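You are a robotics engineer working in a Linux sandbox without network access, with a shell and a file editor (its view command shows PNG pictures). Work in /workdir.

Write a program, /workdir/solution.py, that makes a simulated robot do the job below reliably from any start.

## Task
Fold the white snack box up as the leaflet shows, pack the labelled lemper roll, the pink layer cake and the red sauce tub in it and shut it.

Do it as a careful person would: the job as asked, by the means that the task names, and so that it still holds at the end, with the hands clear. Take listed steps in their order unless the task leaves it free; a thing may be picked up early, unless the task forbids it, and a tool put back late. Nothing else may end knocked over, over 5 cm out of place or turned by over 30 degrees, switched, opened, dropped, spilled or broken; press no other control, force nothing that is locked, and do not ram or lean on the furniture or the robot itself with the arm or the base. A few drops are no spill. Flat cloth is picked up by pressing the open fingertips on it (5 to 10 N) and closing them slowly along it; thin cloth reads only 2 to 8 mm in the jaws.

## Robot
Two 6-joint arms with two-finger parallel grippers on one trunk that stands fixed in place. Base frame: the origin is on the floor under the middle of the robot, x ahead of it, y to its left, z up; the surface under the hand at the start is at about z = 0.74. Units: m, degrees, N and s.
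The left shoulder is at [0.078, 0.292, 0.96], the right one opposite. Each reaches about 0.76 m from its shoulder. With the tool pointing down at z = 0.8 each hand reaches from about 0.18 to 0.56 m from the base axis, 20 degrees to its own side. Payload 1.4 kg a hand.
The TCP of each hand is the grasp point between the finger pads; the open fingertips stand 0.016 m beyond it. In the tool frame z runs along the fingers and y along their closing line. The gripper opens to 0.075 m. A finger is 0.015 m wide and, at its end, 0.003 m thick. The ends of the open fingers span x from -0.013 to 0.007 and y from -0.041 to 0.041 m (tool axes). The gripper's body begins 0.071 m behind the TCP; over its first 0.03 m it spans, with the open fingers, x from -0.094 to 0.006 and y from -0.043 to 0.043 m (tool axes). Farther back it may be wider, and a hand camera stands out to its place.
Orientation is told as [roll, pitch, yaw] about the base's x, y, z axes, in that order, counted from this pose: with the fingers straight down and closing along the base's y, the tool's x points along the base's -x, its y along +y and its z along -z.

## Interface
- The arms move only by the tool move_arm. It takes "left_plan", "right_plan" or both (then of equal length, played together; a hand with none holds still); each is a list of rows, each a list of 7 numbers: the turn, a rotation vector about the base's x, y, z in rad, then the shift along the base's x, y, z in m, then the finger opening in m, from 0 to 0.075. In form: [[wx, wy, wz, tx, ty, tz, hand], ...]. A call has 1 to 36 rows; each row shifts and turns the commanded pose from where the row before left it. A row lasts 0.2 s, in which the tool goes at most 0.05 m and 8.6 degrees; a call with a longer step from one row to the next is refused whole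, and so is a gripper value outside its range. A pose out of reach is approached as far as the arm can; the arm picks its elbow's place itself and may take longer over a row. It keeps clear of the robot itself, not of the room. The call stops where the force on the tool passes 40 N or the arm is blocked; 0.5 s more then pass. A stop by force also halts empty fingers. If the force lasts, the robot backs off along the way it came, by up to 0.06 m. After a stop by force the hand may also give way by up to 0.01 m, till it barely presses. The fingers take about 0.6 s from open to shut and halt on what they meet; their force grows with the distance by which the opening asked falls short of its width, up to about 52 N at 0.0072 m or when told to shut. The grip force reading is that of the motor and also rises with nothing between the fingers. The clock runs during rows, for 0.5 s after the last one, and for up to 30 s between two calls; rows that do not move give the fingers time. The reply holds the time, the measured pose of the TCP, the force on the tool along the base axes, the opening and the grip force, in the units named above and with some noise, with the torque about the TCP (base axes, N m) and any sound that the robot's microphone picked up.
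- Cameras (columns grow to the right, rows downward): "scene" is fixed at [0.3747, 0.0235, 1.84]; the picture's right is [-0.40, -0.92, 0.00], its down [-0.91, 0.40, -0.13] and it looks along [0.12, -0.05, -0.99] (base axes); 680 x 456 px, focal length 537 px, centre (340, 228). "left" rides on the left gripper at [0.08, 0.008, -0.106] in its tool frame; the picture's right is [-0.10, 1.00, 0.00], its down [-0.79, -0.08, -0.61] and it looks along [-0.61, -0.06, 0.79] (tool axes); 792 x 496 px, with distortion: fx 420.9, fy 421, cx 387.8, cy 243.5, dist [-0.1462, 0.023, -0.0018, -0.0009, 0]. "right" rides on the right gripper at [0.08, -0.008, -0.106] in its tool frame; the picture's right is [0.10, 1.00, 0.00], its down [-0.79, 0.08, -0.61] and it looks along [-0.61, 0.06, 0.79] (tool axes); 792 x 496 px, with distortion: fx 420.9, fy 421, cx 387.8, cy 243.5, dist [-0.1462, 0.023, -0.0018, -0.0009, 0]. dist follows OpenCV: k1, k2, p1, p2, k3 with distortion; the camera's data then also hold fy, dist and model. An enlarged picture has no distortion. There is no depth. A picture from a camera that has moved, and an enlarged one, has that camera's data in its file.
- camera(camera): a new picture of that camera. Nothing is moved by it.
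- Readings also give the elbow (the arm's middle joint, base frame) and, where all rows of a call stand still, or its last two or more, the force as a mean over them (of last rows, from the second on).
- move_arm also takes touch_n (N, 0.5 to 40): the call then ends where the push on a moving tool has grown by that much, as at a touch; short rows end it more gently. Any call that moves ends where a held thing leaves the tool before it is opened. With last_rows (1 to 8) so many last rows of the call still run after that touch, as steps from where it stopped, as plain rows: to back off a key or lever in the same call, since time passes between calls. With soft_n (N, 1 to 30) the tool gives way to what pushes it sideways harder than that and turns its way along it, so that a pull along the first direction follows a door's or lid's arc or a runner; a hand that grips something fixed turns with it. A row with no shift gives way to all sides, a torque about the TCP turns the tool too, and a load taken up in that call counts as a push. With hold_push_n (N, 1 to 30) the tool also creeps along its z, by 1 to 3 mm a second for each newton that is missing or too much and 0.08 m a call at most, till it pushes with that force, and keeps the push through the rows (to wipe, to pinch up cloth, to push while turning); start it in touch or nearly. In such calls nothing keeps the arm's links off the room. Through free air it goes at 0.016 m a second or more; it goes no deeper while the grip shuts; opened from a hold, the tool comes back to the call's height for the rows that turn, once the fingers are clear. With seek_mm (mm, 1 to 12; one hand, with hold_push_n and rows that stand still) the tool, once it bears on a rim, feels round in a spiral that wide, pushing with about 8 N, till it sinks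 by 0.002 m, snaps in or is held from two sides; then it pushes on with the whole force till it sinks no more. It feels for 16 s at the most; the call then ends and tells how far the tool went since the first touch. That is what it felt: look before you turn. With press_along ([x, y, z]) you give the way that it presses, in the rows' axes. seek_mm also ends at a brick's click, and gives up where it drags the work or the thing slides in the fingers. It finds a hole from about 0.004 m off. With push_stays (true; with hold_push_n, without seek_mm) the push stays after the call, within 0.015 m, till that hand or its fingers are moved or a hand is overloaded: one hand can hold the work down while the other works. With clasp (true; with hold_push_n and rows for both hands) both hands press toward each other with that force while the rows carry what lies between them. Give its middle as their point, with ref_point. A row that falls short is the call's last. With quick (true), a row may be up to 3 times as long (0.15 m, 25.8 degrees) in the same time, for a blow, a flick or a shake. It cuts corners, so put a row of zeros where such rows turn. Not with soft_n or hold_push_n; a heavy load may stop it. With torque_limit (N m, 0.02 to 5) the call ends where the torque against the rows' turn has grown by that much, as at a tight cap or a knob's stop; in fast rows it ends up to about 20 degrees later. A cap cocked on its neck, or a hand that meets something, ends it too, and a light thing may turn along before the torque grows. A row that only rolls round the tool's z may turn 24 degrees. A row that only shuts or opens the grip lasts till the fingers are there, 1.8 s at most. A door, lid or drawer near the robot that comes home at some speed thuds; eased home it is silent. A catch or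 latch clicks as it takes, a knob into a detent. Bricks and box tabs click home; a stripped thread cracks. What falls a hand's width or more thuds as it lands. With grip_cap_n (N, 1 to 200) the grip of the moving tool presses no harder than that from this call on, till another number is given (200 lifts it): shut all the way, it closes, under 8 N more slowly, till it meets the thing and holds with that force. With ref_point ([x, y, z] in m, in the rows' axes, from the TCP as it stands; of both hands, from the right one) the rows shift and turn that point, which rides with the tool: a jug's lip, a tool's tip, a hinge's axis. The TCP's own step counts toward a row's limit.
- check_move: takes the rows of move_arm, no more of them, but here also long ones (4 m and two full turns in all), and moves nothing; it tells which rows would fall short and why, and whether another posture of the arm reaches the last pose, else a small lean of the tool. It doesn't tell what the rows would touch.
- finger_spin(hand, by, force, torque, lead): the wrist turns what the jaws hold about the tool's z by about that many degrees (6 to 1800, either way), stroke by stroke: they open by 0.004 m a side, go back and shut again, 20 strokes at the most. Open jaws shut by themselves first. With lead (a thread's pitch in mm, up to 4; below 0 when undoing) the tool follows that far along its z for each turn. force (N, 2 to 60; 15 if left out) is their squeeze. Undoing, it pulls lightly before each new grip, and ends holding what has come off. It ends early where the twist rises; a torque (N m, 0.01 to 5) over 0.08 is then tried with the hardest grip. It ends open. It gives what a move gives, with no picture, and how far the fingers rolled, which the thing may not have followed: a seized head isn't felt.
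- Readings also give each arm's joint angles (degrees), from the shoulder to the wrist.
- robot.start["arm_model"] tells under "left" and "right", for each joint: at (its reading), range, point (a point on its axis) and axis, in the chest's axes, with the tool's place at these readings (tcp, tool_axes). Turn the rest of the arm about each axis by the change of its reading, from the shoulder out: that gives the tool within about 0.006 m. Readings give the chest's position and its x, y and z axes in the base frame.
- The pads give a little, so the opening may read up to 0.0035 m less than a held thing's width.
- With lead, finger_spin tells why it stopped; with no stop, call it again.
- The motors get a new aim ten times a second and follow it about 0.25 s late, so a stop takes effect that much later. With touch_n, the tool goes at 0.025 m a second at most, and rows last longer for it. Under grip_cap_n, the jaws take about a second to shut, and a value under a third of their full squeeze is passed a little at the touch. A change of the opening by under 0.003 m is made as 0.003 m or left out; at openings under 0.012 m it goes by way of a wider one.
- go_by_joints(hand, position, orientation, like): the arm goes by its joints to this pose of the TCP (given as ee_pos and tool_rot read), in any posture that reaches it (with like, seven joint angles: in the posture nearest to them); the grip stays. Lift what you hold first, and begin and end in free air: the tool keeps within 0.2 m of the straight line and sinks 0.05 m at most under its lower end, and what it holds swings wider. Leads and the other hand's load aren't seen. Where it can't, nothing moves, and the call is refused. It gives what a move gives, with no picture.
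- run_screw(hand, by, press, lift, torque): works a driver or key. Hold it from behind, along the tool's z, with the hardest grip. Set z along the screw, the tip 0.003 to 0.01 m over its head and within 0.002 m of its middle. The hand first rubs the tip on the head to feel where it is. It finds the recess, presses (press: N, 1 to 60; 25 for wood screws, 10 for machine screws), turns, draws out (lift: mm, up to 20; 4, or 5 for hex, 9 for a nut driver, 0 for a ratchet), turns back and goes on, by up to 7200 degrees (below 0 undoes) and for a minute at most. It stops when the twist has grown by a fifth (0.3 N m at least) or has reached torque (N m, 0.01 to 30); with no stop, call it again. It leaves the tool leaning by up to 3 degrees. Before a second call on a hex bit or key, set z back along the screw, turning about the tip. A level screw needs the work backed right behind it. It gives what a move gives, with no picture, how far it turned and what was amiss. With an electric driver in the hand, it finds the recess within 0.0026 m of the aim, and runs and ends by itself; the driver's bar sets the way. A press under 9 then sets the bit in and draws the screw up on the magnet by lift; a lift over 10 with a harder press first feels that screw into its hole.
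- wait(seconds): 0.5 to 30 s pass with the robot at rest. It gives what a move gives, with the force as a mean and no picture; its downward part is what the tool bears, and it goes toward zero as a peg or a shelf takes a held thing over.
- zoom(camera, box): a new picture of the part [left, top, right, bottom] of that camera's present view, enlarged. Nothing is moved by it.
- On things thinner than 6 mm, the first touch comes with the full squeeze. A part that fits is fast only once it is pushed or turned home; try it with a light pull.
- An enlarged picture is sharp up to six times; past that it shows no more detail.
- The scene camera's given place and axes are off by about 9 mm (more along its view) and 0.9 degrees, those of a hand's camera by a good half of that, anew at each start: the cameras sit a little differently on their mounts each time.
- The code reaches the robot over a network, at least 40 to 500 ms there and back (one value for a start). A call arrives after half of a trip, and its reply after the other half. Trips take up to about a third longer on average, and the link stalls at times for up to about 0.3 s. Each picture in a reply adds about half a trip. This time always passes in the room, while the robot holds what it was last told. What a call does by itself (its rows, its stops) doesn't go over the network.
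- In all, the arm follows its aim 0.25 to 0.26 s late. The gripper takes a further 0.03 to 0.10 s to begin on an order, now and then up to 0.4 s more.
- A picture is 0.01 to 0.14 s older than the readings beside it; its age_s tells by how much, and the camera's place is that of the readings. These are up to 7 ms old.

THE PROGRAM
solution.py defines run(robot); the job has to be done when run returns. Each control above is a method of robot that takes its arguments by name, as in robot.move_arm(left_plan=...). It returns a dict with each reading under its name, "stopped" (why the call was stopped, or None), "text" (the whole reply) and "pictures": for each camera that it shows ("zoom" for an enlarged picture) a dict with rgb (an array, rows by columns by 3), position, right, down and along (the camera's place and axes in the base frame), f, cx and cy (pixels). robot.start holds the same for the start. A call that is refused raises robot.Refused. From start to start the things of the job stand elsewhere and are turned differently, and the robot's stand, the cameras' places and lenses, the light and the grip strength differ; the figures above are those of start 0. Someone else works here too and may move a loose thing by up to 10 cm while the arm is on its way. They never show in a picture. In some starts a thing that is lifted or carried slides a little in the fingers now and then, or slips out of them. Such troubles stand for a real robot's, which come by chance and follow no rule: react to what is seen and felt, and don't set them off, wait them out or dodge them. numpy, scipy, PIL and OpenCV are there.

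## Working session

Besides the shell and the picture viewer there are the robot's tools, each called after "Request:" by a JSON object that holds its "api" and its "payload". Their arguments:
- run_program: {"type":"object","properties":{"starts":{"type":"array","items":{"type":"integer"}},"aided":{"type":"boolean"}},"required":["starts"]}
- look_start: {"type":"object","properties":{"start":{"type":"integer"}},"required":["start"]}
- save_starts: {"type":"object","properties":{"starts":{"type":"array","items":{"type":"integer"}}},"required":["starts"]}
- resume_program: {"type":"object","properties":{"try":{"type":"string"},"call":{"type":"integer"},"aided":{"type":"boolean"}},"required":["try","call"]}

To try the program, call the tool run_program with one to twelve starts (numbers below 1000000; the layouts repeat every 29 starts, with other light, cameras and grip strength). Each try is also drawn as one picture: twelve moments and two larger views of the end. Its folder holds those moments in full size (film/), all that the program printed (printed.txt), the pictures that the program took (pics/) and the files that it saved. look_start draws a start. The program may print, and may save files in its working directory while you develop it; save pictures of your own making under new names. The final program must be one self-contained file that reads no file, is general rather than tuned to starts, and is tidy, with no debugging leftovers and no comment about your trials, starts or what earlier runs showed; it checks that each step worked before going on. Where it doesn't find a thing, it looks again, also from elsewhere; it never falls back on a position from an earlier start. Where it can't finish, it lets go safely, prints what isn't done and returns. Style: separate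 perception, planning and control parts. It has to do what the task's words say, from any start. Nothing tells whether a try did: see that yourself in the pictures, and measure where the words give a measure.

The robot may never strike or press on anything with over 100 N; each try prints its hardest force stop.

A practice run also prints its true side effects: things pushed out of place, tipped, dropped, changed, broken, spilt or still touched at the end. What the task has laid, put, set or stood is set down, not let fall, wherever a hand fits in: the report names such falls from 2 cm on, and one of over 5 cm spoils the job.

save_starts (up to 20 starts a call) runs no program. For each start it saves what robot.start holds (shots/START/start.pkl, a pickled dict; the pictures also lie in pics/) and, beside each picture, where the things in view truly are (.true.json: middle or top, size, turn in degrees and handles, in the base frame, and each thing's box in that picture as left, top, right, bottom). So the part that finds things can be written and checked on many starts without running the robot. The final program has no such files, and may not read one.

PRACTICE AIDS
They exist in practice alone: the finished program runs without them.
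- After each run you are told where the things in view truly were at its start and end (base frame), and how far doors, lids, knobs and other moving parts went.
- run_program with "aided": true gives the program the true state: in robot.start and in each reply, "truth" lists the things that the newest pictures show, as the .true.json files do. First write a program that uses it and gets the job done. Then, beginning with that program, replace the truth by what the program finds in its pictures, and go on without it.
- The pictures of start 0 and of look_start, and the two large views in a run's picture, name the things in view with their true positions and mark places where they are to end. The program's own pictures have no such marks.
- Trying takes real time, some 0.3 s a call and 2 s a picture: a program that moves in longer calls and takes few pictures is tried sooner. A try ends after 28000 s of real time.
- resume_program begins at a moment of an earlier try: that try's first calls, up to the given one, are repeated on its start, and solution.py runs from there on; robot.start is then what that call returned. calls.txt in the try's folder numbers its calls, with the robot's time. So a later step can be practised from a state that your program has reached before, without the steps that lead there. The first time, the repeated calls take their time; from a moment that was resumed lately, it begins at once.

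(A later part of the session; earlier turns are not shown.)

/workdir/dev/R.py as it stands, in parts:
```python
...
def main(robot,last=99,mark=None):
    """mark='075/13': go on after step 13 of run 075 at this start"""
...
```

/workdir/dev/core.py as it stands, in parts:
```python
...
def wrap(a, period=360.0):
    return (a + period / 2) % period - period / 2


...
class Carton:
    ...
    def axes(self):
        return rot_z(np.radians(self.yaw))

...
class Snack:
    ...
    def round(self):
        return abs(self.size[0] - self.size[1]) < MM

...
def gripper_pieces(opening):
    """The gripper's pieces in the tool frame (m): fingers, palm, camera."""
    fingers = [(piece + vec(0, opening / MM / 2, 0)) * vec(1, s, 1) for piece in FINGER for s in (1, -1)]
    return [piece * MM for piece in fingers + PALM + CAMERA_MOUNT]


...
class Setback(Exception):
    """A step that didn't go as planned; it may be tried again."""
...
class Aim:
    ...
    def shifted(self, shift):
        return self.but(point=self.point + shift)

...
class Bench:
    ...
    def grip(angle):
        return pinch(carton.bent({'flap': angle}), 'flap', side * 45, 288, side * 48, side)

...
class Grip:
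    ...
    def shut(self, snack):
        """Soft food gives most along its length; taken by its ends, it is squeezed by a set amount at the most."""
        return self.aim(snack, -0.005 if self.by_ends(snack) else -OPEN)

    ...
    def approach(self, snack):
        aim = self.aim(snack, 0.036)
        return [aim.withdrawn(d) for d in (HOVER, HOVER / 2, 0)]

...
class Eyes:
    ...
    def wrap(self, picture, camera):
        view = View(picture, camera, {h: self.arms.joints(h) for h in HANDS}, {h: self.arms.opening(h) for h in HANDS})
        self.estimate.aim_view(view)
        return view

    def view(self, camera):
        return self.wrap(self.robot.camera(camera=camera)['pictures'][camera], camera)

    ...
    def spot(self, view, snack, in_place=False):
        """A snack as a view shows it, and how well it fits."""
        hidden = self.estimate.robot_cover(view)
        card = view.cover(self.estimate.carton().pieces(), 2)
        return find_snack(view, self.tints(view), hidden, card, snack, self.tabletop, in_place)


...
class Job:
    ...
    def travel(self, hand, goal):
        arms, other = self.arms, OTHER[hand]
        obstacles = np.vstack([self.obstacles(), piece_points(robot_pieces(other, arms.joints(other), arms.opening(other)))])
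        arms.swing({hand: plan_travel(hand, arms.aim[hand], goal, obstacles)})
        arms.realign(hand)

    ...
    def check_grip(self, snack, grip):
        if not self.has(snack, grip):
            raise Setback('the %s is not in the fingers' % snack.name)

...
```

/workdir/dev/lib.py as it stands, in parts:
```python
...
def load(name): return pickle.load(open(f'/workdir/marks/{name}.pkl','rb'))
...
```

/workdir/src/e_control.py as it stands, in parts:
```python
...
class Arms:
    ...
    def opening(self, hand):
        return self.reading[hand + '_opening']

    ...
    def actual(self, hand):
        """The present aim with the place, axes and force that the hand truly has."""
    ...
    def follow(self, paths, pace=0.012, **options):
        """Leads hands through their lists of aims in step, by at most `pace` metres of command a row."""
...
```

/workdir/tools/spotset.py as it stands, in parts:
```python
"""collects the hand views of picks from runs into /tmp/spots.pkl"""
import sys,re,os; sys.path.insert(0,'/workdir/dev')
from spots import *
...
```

```bash
cd /workdir && sed -n '/== 2 /,/== 4/p' runs/103_start113/log.txt | grep -v "^#.*looked\|est/true" | cut -c1-220 | head -60; grep -h "has force" runs/103_*/log.txt | sed 's/.*has force \([-0-9.]*\) share \([0-9.]*\).*/\1\/\2/' | tr '\n' ' '
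```

```text
== 2 raise the front and back walls
[55s 0.83 w363]#198 looked box d(-5,8,-2) | 
[56s 0.82 w305][57l 0.85 w137]#204 edge l(36,-127,-1)F(0,5,-2)o29 r(27,87,6)F(-0,-1,-21)o75 box d(-5,7,-2) | 
  NOTE 206 stopped (right hand): the force on the tool passed its limit at 40 N (the readings are from after the stop); the commanded pose is now the measured one
#206 raised l(37,-33,167)F(-0,6,-6)o29 r(24,81,13)F(-0,-3,-23)o75 box d(-5,9,-2) tilt16 | front=0.8 back=18.8 o+=0.9
[58l 0.74 w168]#209 tilt 19.37712894822995 l(-14,-138,112)F(-10,17,-14)o50 r(23,89,11)F(-0,-2,-23)o75 box d(-5,11,-2) tilt19 | 
  NOTE 213 right hand out of reach, approached as far as the arm can: row 11 (row 11: joint 4 at its end (1 is at the shoulder); short by 0.007 m and 2.0 degrees)
!! play:1730 < swing:1701 < travel:1908 < retire:1914 < raise_walls:2249
#213 setback: a pose was out of reach l(-37,-57,106)F(-8,15,-12)o3 box d(-4,22,-1) tilt40 | front=6.6 back=39.7 o-=0.8
  NOTE 216 right hand out of reach, approached as far as the arm can: row 1 (row 1: joint 4 at its end (1 is at the shoulder); short by 0.017 m and 2.0 degrees)
  NOTE 217 right hand out of reach, approached as far as the arm can: row 4 (row 4: joint 4 at its end (1 is at the shoulder); short by 0.019 m and 0.0 degrees)
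Trying again, for a pose was out of reach.
[59s 0.83 w356]#220 looked box d(-4,14,-2) tilt25 | front=1.3 back=24.2
[60s 0.83 w304][61l 0.85 w166]#226 edge l(33,-104,99)F(-0,6,-8)o32 r(27,88,6)F(-0,-1,-21)o75 box d(-5,13,-1) tilt24 | 
#228 raised l(35,-27,166)F(0,5,-6)o32 r(26,88,6)F(-0,-3,-22)o75 box d(-5,13,-1) tilt24 | 
[62l 0.65 w168]#231 tilt 24.33545039622505 l(-15,-139,110)F(-10,18,-15)o50 r(27,88,6)F(-0,-1,-22)o75 box d(-5,13,-2) tilt24 | 
#235 pinched l(-35,-58,103)F(-8,15,-12)o3 box d(-5,22,-2) tilt39 | front=8.1 back=38.2
#237 overfolded l(40,-1,55)F(-0,2,-3)o3 box d(80,14,-37) tilt16 | front=125.7 back=24.4
#239 front bent l(-65,-82,29)F(-1,-0,-7)o3 box d(-22,-42,-25) | front=119.5 back=22.9 o+=0.0 o-=0.2
#240 turned l(13,-134,36)F(-4,2,-12)o3 box d(-34,-57,57) | front=74.7 back=20.6
[63s 0.52 w381]#243 looked box d(5,9,-2) tilt6 | front=71.0
MARK 2 call 243 t=494
== 3 fold a back ear in
[64s 0.49 w340]#244 looked box d(5,9,-2) tilt6 | 
[65s 0.45 w308]#245 looked box d(5,9,-2) tilt6 | 
[66s 0.42 w276 REJECTED]!! confirm_box:1997 < take:1931 < take_box:2274 < hold_box:2295 < fold_ear:2316 < <lambda>:2476
#247 setback: the box is not where it was r(92,-76,77)F(-1,1,-3)o30 box d(5,9,-2) tilt6 | lid=-1.5
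Trying again, for the box is not where it was.
[67s 0.45 w308]#250 looked box d(5,9,-2) tilt6 | 
[68s 0.45 w308]#251 looked box d(5,9,-2) tilt6 | 
[69s 0.42 w275][70s 0.51 w367]#257 looked r(64,-62,7)F(1,-0,-6)o2 box d(8,5,-2) | front=89.5
#260 back ear l(-113,1,88)F(18,17,-21)o0 r(64,-61,8)F(0,-0,-6)o2 box d(7,4,-1) | be-=-0.7
[71s 0.67 w293]#261 measured be- 7.67 true be-=-0.7 l(-112,3,88)F(18,17,-21)o0 r(64,-61,8)F(0,-0,-6)o2 box d(7,5,-1) | 
!! check_bend:2004 < fold_ear:2328 < <lambda>:2476
#261 setback: a panel has sprung back to 8 degrees l(-112,3,88)F(18,17,-21)o0 r(64,-61,8)F(0,-0,-6)o2 box d(7,5,-1) | 
Trying again, for a panel has sprung back to 8 degrees.
[72s 0.39 w389 REJECTED][73s 0.53 w170][74s 0.39 w387 REJECTED]#268 looked box d(8,6,-2) tilt12 | front=73.6
[75s 0.39 w387 REJECTED][76s 0.53 w171][77s 0.39 w388 REJECTED]#271 looked box d(8,6,-2) tilt12 | 
[78s 0.41 w355 REJECTED]!! confirm_box:1997 < take:1931 < take_box:2274 < hold_box:2295 < fold_ear:2316 < <lambda>:2476
#273 setback: the box is not where it was r(90,-89,69)F(-0,0,-1)o30 box d(8,6,-2) tilt12 | 
Trying again, for the box is not where it was.
[79s 0.39 w388 REJECTED][80s 0.53 w171][81s 0.39 w388 REJECTED]#278 looked box d(8,6,-2) tilt13 | 
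[82s 0.39 w388 REJECTED][83s 0.53 w171][84s 0.39 w388 REJECTED]#281 looked box d(7,6,-2) tilt13 | 
[85s 0.41 w355 REJECTED]!! confirm_box:1997 < take:1931 < take_box:2274 < hold_box:2295 < fold_ear:2316 < <lambda>:2476
#283 setback: the box is not where it was r(93,-91,68)F(-1,2,-3)o30 box d(7,6,-2) tilt13 | 
Trying again, for the box is not where it was.
[86s 0.39 w388 REJECTED][87s 0.52 w171][88s 0.39 w386 REJECTED]#288 looked box d(7,6,-2) tilt13 | 
[89s 0.39 w386 REJECTED][90s 0.52 w171][91s 0.39 w386 REJECTED]#291 looked box d(7,6,-2) tilt13 | 
[92s 0.41 w354 REJECTED]!! confirm_box:1997 < take:1931 < take_box:2274 < hold_box:2295 < fold_ear:2316 < <lambda>:2476
#293 setback: the box is not where it was r(91,-89,69)F(-0,0,-1)o30 box d(7,6,-2) tilt13 | 
!! confirm_box:1997 < take:1931 < take_box:2274 < hold_box:2295 < fold_ear:2316 < <lambda>:2476 Setback('the box is not where it was')
#296 failed box d(7,6,-2) tilt13 | 
END FAILED in 3 fold a back ear in at call 295: Setback('the box is not where it was') | front=73.6 back=21.2? lid=-1.4?
3.5/0.71 2.0/0.73 1.8/0.43 2.9/0.66 17.9/0.46 2.2/0.40 1.4/0.25 3.1/0.00 2.4/0.62 2.0/0.61 1.5/0.62 2.5/0.00 4.4/0.64 4.2/0.63 3.7/0.62 4.2/0.00 2.3/0.64 1.9/0.51 1.8/0.52 1.6/0.66 1.2/0.67 0.3/0.72 2.7/0.44 0.6/0.10 1.3/0.10 0.6/0.50 0.8/0.64 0.5/0.64 0.4/0.64 3.6/0.00 1.5/0.62 1.2/0.58 1.5/0.59 2.1/0.00 7.5/0.62 6.9/0.63 6.6/0.62 6.4/0.00 2.1/0.51 2.3/0.47 0.2/0.65 0.1/0.00 0.0/0.00 0.1/0.64 0.2/0.00 0.1/0.00 0.0/0.66 0.0/0.00 0.0/0.00 2.6/0.51 2.5/0.50 2.5/0.37 2.8/0.38 1.9/0.66 1.8/0.66 1.8/0.54 1.8/0.57 1.7/0.55 2.8/0.00 1.8/0.62 1.3/0.63 1.4/0.63 1.3/0.63 1.3/0.58 0.1/0.22 0.0/0.00 0.1/0.00 2.8/0.60 2.4/0.60 2.5/0.62 2.7/0.00 5.0/0.59 4.8/0.60 4.7/0.59 5.0/0.00 1.5/0.39 1.2/0.39 1.9/0.35 2.3/0.60 4.1/0.49 4.4/0.49 2.2/0.57 2.0/0.59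 1.8/0.50 3.0/0.00 1.9/0.66 2.0/0.66 2.3/0.59 1.1/0.60 1.0/0.60 0.5/0.60 0.5/0.58 1.0/0.60 1.3/0.60 0.7/0.51 0.8/0.00 1.6/0.00 0.8/0.61 0.8/0.57 1.2/0.57 1.5/0.56 0.7/0.00 1.2/0.00 1.1/0.59 2.4/0.67 2.5/0.66 1.2/0.65 1.0/0.65 1.0/0.61 0.8/0.60 1.2/0.62 1.3/0.00 3.4/0.61 3.2/0.63 4.1/0.61 3.4/0.00 3.8/0.07 3.1/0.09 1.2/0.98 1.9/0.96 1.2/0.54 1.3/0.58 1.2/0.51 2.2/0.00 4.6/0.62 4.4/0.60 4.4/0.60 4.3/0.00 5.2/0.64 5.3/0.55 4.9/0.54 4.8/0.00 2.2/0.44 2.1/0.45 2.8/0.38 1.6/0.34 3.8/0.66 4.1/0.65 2.7/0.61 2.5/0.67 2.1/0.53 3.0/0.00 2.4/0.63 0.0/0.41 3.1/0.00 0.1/0.00 0.0/0.00 2.3/0.61 2.5/0.61 2.5/0.60 3.0/0.00 4.5/0.64 3.9/0.61 4.0/0.60 4.7/0.00 1.2/0.38 1.3/0.40 0.1/0.17 0.1/0.00 0.1/0.00 3.7/0.16 2.9/0.20 1.4/0.55 2.3/0.57 2.3/0.54 1.8/0.00 4.0/0.57 4.3/0.57 4.5/0.59 4.6/0.00 3.4/0.68 3.9/0.66 4.2/0.66 4.0/0.00 3.1/0.46 2.5/0.43 2.6/0.77 1.7/0.77 3.2/0.64 3.4/0.65 2.5/0.63 2.9/0.65 3.0/0.60 2.5/0.00 1.7/0.67 3.0/0.66 3.5/0.66 2.7/0.66 2.1/0.67 2.7/0.65 2.3/0.62 2.5/0.62 2.4/0.00 7.3/0.65 6.1/0.64 6.0/0.63 6.3/0.00 1.8/0.50 1.5/0.48 1.9/0.60 1.5/0.58 1.3/0.65 1.4/0.66 1.9/0.54 2.0/0.00 1.7/0.53 3.0/0.55 1.8/0.54 2.9/0.00 6.0/0.64 5.4/0.65 6.1/0.63 6.1/0.00 2.6/0.50 2.1/0.47 3.2/0.62 2.9/0.64 1.7/0.53 1.6/0.56 1.4/0.54 2.6/0.00 2.9/0.58 3.6/0.58 4.2/0.57 3.6/0.00 4.2/0.63 4.5/0.61 5.0/0.60 4.6/0.00 
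```

```bash
cd /workdir && for s in 113 115 169 148 114; do echo == $s; grep "seen\|gripped\|has force\|trouble\|setback\|set down\|NOTE" runs/103_start$s/log.txt | sed 's/\[[0-9]*[slr] [^]]*\]//g' | grep -B6 -A3 "trouble" | cut -c1-150 | head -40; done; grep -h '"size"' -A4 shots/26/pics/*scene*.true.json | head -0; python3 - <<'E'
import json,glob
for n in range(0,29,4):
    f=glob.glob(f'/workdir/shots/{n}/pics/*scene*.true.json')[0]; d=json.load(open(f)); d=d if isinstance(d,list) else d.get('things',d)
    print(n,[(t['name'][-4:],t.get('size')) for t in d if 'box' not in t['name']])
E
```

```text
== 113
#37 set down roll at [373 279] err(60,-47,41) z0 tilt0 open [54.6, 74.9]
#46 seen 0.89 open [74.6, 74.9]
#48 seen 0.84 cake at [619 158] err(-10,11,1) z0 tilt0 open [74.6, 74.9]
#50 gripped cake at [624 158] err(-15,11,4) z0 tilt0 open [53.8, 74.9]
#51 has force 0.2 share 0.65 open [53.8, 74.9]
#54 has force 0.1 share 0.00 open [53.8, 74.9]
#55 trouble open [53.8, 74.9]
#57 has force 0.0 share 0.00 open [53.8, 74.9]
#58 setback: the layer cake is not in the fingers box d(3,4,-1) | 
#65 seen 0.90 open [74.6, 74.9]
#67 seen 0.84 cake at [624 158] err(-9,11,2) z0 tilt0 open [74.6, 74.9]
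#69 gripped cake at [632 158] err(-17,11,4) z0 tilt0 open [53.8, 74.9]
#70 has force 0.1 share 0.64 open [53.8, 74.9]
#73 has force 0.2 share 0.00 open [53.8, 74.9]
#74 trouble open [53.8, 74.9]
#76 has force 0.1 share 0.00 open [53.8, 74.9]
#77 setback: the layer cake is not in the fingers box d(3,4,-1) | 
#84 seen 0.90 open [74.9, 74.9]
#86 seen 0.85 cake at [632 158] err(-10,10,0) z0 tilt0 open [74.9, 74.9]
#88 gripped cake at [639 157] err(-16,11,3) z0 tilt0 open [55.9, 74.9]
#89 has force 0.0 share 0.66 open [55.9, 74.9]
#92 has force 0.0 share 0.00 open [55.9, 74.9]
#93 trouble open [55.9, 74.9]
#95 has force 0.0 share 0.00 open [55.9, 74.9]
#96 setback: the layer cake is not in the fingers box d(3,4,-1) | 
#103 seen 0.89 open [74.9, 74.9]
== 115
#286 has force 1.0 share 0.60 cake at [407  17] err(-43,268,26) z82 tilt0 open [55.2, 75.0]
  NOTE 287 stopped in row 3 (left hand): the held thing left the tool; the commanded pose is now the measured one
#288 has force 1.3 share 0.60 cake at [410  14] err(-46,271,26) z63 tilt0 open [55.2, 75.0]
  NOTE 289 stopped in row 3 (left hand): the held thing left the tool; the commanded pose is now the measured one
#290 has force 0.7 share 0.51 cake at [415  17] err(-51,268,26) z43 tilt0 open [55.2, 75.0]
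#293 has force 0.8 share 0.00 cake at [423  17] err(-59,268,26) z3 tilt0 open [55.2, 75.0]
#294 trouble open [55.2, 75.0]
#296 has force 1.6 share 0.00 open [55.2, 75.0]
#299 has force 0.8 share 0.61 cake at [367 282] err(-3,3,1) z1 tilt0 open [55.2, 75.0]
#301 set down cake at [366 282] err(-2,3,1) z0 tilt0 open [55.2, 75.0]
--
  NOTE 317 stopped in row 4 (left hand): the held thing left the tool; the commanded pose is now the measured one
#318 gripped cake at [366 283] err(-2,3,-0) z0 tilt0 open [55.2, 75.0]
#319 has force 0.8 share 0.57 open [55.2, 75.0]
#322 has force 1.2 share 0.57 cake at [413 160] err(-49,126,22) z97 tilt1 open [55.2, 75.0]
#325 has force 1.5 share 0.56 cake at [403  18] err(-39,268,23) z101 tilt0 open [55.2, 75.0]
#328 has force 0.7 share 0.00 cake at [422  17] err(-58,269,23) z4 tilt1 open [55.2, 75.0]
#329 trouble open [55.2, 75.0]
#331 has force 1.2 share 0.00 open [55.2, 75.0]
#334 has force 1.1 share 0.59 cake at [368 283] err(-4,3,-0) z2 tilt0 open [55.2, 75.0]
#335 set down cake at [366 284] err(-2,2,-0) z0 tilt0 open [55.2, 75.0]
== 169
#54 set down roll at [555 352] err(-61,-296,-10) z0 tilt0 open [55.3, 75.0]
#63 seen 0.72 open [75.0, 75.0]
#65 seen 0.59 cake at [685  34] err(2,-24,-0) z0 tilt0 open [75.0, 75.0]
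#67 gripped cake at [689  34] err(0,-26,4) z0 tilt0 open [54.0, 75.0]
#68 has force 0.1 share 0.17 open [54.0, 75.0]
#71 has force 0.1 share 0.00 open [54.0, 75.0]
#72 trouble open [54.0, 75.0]
#74 has force 0.1 share 0.00 open [54.0, 75.0]
#75 setback: the layer cake is not in the fingers r(98,-222,189)F(-0,0,1)o75 box d(-16,8,2) | 
#83 seen 0.59 open [75.0, 68.0]
== 148
#290 gripped cake at [ 428 -393] err(-20,-12,-2) z0 tilt0 open [74.9, 55.5]
#291 has force 2.4 share 0.63 open [74.9, 55.5]
  NOTE 292 stopped in row 18 (right hand): the held thing left the tool; the commanded pose is now the measured one
#293 has force 0.0 share 0.41 cake at [ 436 -220] err(-28,-185,-13) z0 tilt0 open [74.9, 53.2]
#296 has force 3.1 share 0.00 open [74.9, 55.1]
#299 has force 0.1 share 0.00 open [74.9, 52.8]
#300 trouble open [74.9, 52.8]
#302 has force 0.0 share 0.00 open [74.9, 52.8]
#303 setback: the layer cake is not in the fingers r(-23,-41,116)F(0,-0,0)o53 box d(-7,13,1) | 
#310 seen 0.86 open [74.9, 74.9]
== 114
#235 set down roll at [460  28] err(-92,256,45) z3 tilt0 open [55.5, 74.9]
#248 seen 0.86 open [74.9, 74.9]
#250 seen 0.84 cake at [559 336] err(13,-11,-3) z0 tilt0 open [74.9, 74.9]
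#252 gripped cake at [560 334] err(12,-8,-2) z0 tilt0 open [57.4, 74.9]
#253 has force 1.8 share 0.62 open [57.4, 74.9]
#255 has force 1.3 share 0.63 cake at [406 167] err(166,159,-1) z96 tilt1 roll at [460  20] err(-8,-13,5) z3 tilt0 open [57.4, 74.9]
#256 trouble open [57.4, 74.9]
#258 has force 1.4 share 0.63 open [57.4, 74.9]
#260 has force 1.3 share 0.63 cake at [559 334] err(13,-8,-2) z0 tilt0 open [57.4, 74.9]
#261 set down open [57.4, 74.9]
--
#270 seen 0.84 cake at [560 334] err(12,-13,-3) z0 tilt0 open [74.9, 74.9]
#272 gripped cake at [560 331] err(12,-10,-2) z0 tilt0 open [57.4, 74.9]
#273 has force 1.3 share 0.58 open [57.4, 74.9]
  NOTE 274 stopped in row 22 (left hand): the held thing left the tool; the commanded pose is now the measured one
#275 has force 0.1 share 0.22 cake at [406 162] err(166,159,3) z0 tilt0 roll at [460  16] err(-8,-9,6) z3 tilt0 open [54.3, 74.9]
#278 has force 0.0 share 0.00 open [54.3, 74.9]
#279 trouble open [54.3, 74.9]
#281 has force 0.1 share 0.00 open [54.3, 74.9]
#282 setback: the layer cake is not in the fingers l(-165,-25,114)F(-0,-0,1)o54 box d(-2,-3,1) | w-=0.6
#290 seen 0.87 open [74.5, 74.9]
0 [('roll', [0.038, 0.06, 0.034]), ('cake', [0.032, 0.06, 0.022]), (' tub', [0.047, 0.047, 0.026])]
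4 [('roll', [0.038, 0.06, 0.034]), ('cake', [0.032, 0.06, 0.022]), (' tub', [0.047, 0.047, 0.026])]
8 [('roll', [0.038, 0.06, 0.034]), ('cake', [0.032, 0.06, 0.022]), (' tub', [0.047, 0.047, 0.026])]
12 [('roll', [0.038, 0.06, 0.034]), ('cake', [0.032, 0.06, 0.022]), (' tub', [0.047, 0.047, 0.026])]
16 [('roll', [0.038, 0.06, 0.034]), ('cake', [0.032, 0.06, 0.022]), (' tub', [0.047, 0.047, 0.026])]
20 [('roll', [0.038, 0.06, 0.034]), ('cake', [0.032, 0.06, 0.022]), (' tub', [0.047, 0.047, 0.026])]
24 [('roll', [0.038, 0.06, 0.034]), ('cake', [0.032, 0.06, 0.022]), (' tub', [0.047, 0.047, 0.026])]
28 [('roll', [0.038, 0.06, 0.034]), ('cake', [0.032, 0.06, 0.022]), (' tub', [0.047, 0.047, 0.026])]
```

```bash
cd /workdir && ls runs/103_start113/pics | tr '\n' ' ' | cut -c1-900; echo; sed -n '45,56p' runs/103_start113/calls.txt | cut -c1-200; sed -n '/== 11/,/#262/p' runs/103_start114/log.txt | cut -c1-200; cat tools/montage.py
```

```text
000_left.json 000_left.png 000_right.json 000_right.png 000_scene.json 000_scene.png 002_scene.json 002_scene.png 003_zoom.json 003_zoom.png 007_left.json 007_left.png 009_left.json 009_left.png 012_left.json 012_left.png 017_right.json 017_right.png 019_right.json 019_right.png 022_right.json 022_right.png 024_left.json 024_left.png 025_right.json 025_right.png 026_zoom.json 026_zoom.png 028_zoom.json 028_zoom.png 029_scene.json 029_scene.png 030_zoom.json 030_zoom.png 031_zoom.json 031_zoom.png 034_left.json 034_left.png 036_left.json 036_left.png 041_left.json 041_left.png 044_left.json 044_left.png 050_zoom.json 050_zoom.png 051_scene.json 051_scene.png 052_zoom.json 052_zoom.png 053_zoom.json 053_zoom.png 056_left.json 056_left.png 058_left.json 058_left.png 062_left.json 062_left.png 063_left.json 063_left.png 066_left.json 066_left.png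 067_left.json 067_left.png 069_left.json 069_

45 75.5 s move_arm
46 75.8 s camera
47 77.8 s move_arm
48 78.1 s camera
49 79.9 s move_arm
50 83.8 s move_arm
51 84.2 s camera
52 84.8 s camera
53 89.3 s move_arm
54 89.7 s camera
55 90.3 s camera
56 93.5 s wait
== 11 pack the lemper roll
[63s 0.74 w241]#218 looked box d(-8,-4,2) | o+=89.6 r+=89.2 r-=90.7
#219 snacks [0.75] roll at [354 286] err(12,-7,-2) z0 tilt0 open [74.9, 74.9]
#221 seen 0.66 open [74.9, 74.9]
#223 seen 0.67 roll at [354 286] err(13,-5,-10) z0 tilt0 open [74.9, 74.9]
#225 gripped roll at [358 285] err(10,-1,-2) z0 tilt0 open [55.5, 74.9]
#226 has force 1.8 share 0.54 open [55.5, 74.9]
#228 has force 1.8 share 0.57 roll at [405 169] err(-37,115,44) z94 tilt0 open [55.5, 74.9]
[64s 0.76 w248]#231 has force 1.7 share 0.55 roll at [441  29] err(-73,255,45) z97 tilt1 open [55.5, 74.9]
[65s 0.77 w158]#234 has force 2.8 share 0.00 roll at [459  28] err(-91,256,45) z3 tilt0 open [55.5, 74.9]
#235 set down roll at [460  28] err(-92,256,45) z3 tilt0 open [55.5, 74.9]
[66s 0.76 w251]#238 looked box d(-8,-4,2) | 
#244 snacks [0.54] roll at [460  27] err(-8,-20,5) z3 tilt0 open [74.9, 74.9]
MARK 11 call 244 t=474
== 12 pack the layer cake
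[67s 0.75 w252]#245 looked box d(-8,-4,2) | 
#246 snacks [0.87] cake at [559 336] err(13,-13,-2) z0 tilt0 open [74.9, 74.9]
#248 seen 0.86 open [74.9, 74.9]
#250 seen 0.84 cake at [559 336] err(13,-11,-3) z0 tilt0 open [74.9, 74.9]
#252 gripped cake at [560 334] err(12,-8,-2) z0 tilt0 open [57.4, 74.9]
#253 has force 1.8 share 0.62 open [57.4, 74.9]
#255 has force 1.3 share 0.63 cake at [406 167] err(166,159,-1) z96 tilt1 roll at [460  20] err(-8,-13,5) z3 tilt0 open [57.4, 74.9]
[68s 0.74 w251]#256 trouble open [57.4, 74.9]
#258 has force 1.4 share 0.63 open [57.4, 74.9]
#260 has force 1.3 share 0.63 cake at [559 334] err(13,-8,-2) z0 tilt0 open [57.4, 74.9]
#261 set down open [57.4, 74.9]
!! confirm_box:1997 < move:2110 < pack:2165 < <lambda>:2481
#262 setback: the box is not where it was box d(-8,-2,2) | back=89.4 w-=-0.2
import sys, numpy as np
from PIL import Image, ImageDraw
def montage(files, out, cols, scale=1.0, labels=None):
    ims=[Image.open(f).convert('RGB') if isinstance(f,str) else Image.fromarray(f) for f in files]
    w=int(max(i.width for i in ims)*scale); h=int(max(i.height for i in ims)*scale)
    rows=(len(ims)+cols-1)//cols
    M=Image.new('RGB',(w*cols,h*rows))
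    d=ImageDraw.Draw(M)
    for k,i in enumerate(ims):
        M.paste(i.resize((int(i.width*scale),int(i.height*scale)),Image.LANCZOS),((k%cols)*w,(k//cols)*h))
        t=labels[k] if labels else (files[k][-40:] if isinstance(files[k],str) else str(k))
        d.text(((k%cols)*w+3,(k//cols)*h+3),t,fill=(255,255,0),stroke_width=1,stroke_fill=(0,0,0))
    M.save(out)
if __name__=='__main__':
    montage(sys.argv[4:],sys.argv[1],int(sys.argv[2]),float(sys.argv[3]))
```

```bash
cd /workdir && rm -f view/a.png && P=runs/103_start113/pics; Q=runs/103_start169/pics; ls $Q | grep png | sed -n 28,44p | tr '\n' ' '; ls $P | grep png | sed -n 24,50p | tr '\n' ' '; python3 tools/montage.py view/a.png 3 0.6 $P/056_left.png $P/058_left.png $P/062_left.png $P/041_left.png $(ls $P/*left.png | sed -n '17p;18p')
```

```text
053_left.png 056_left.png 061_left.png 064_left.png 070_zoom.png 071_scene.png 072_zoom.png 073_zoom.png 075_left.png 078_left.png 082_left.png 083_left.png 085_left.png 086_left.png 089_left.png 090_left.png 094_scene.png 051_scene.png 052_zoom.png 053_zoom.png 056_left.png 058_left.png 062_left.png 063_left.png 066_left.png 067_left.png 069_left.png 070_left.png 075_scene.png 076_zoom.png 077_zoom.png 080_left.png 082_left.png 086_left.png 087_left.png 089_left.png 091_left.png 093_left.png 094_left.png 098_scene.png 099_zoom.png 100_zoom.png 102_left.png 105_left.png 
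```

View /workdir/view/a.png

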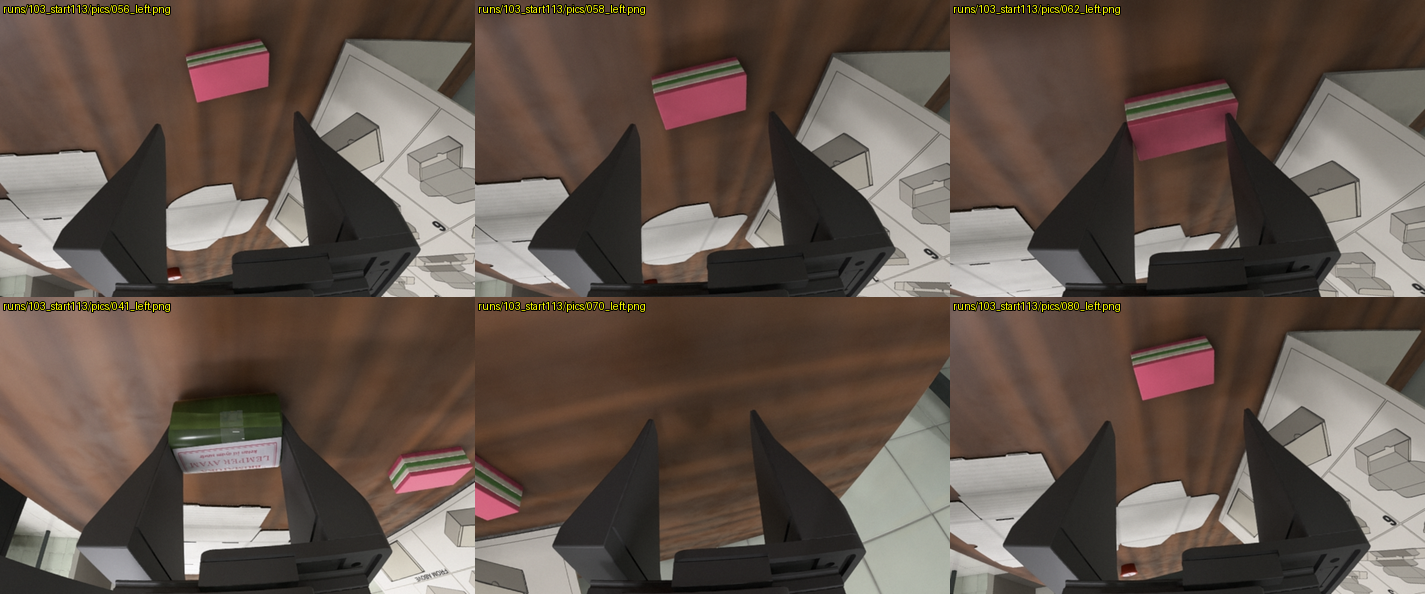

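```bash
cd /workdir && cat > solution.py <<'E'
import sys,os; sys.path.insert(0,'/workdir/dev')
from R import *
def low(A,h):
    a=A.actual(h); return ((np.vstack(gripper_pieces(A.opening(h))[:2])-a.offset)@a.axes.T+a.point)[:,2].min()*1e3-740
def pick(s,snack,grip):
    hand,arms=grip.hand,s.arms
    s.travel(hand, grip.approach(snack)[0])
    for step in (1,2):
        seen, score = s.eyes.spot(s.eyes.view(hand), snack, in_place=True)
        if score<0.3 or np.linalg.norm(seen.foot-snack.foot)>0.03: raise Setback('moved')
        twist = 0 if snack.round else wrap(seen.yaw - snack.yaw, 180)
        snack = s.loose[snack.name] = snack.at(seen.foot, snack.yaw + twist)
        arms.follow({hand: [grip.approach(snack)[step]]})
    a=grip.approach(snack)[2]; z0=low(arms,hand); l0=arms.lag(hand)*1e3
    nom=((np.vstack(gripper_pieces(a.opening)[:2])-a.offset)@a.axes.T+a.point)[:,2].min()*1e3-740
    d=a.shifted(-nom*MM*Z); zs=[]
    for f in (2.5,5):
        arms.follow({hand:[d.but(force=-f*Z)]}); zs.append(low(arms,hand))
    arms.follow({hand:[a]}); 
    print('>',snack.name[-4:],hand[0],(snack.foot[:2]*1e3).round(),'lean',grip.lean,'tilt',grip.tilt,'nom %.1f at %.1f touch %.1f %.1f back %.1f'%(nom,z0,*zs,low(arms,hand)),'lag',l0)
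    arms.follow({hand: [grip.shut(snack)] * 10}, grip_cap_n=snack.squeeze)
    s.check_grip(snack,grip)
    return snack
Job.pick=pick
Job.lay_out=Job.make_room
def run(robot):
    main(robot,1)
    print(''.join(l[l.index('> '):] for l in open('log.txt') if '> ' in l and 'nom' in l))
E
```

```text
(no output)
```

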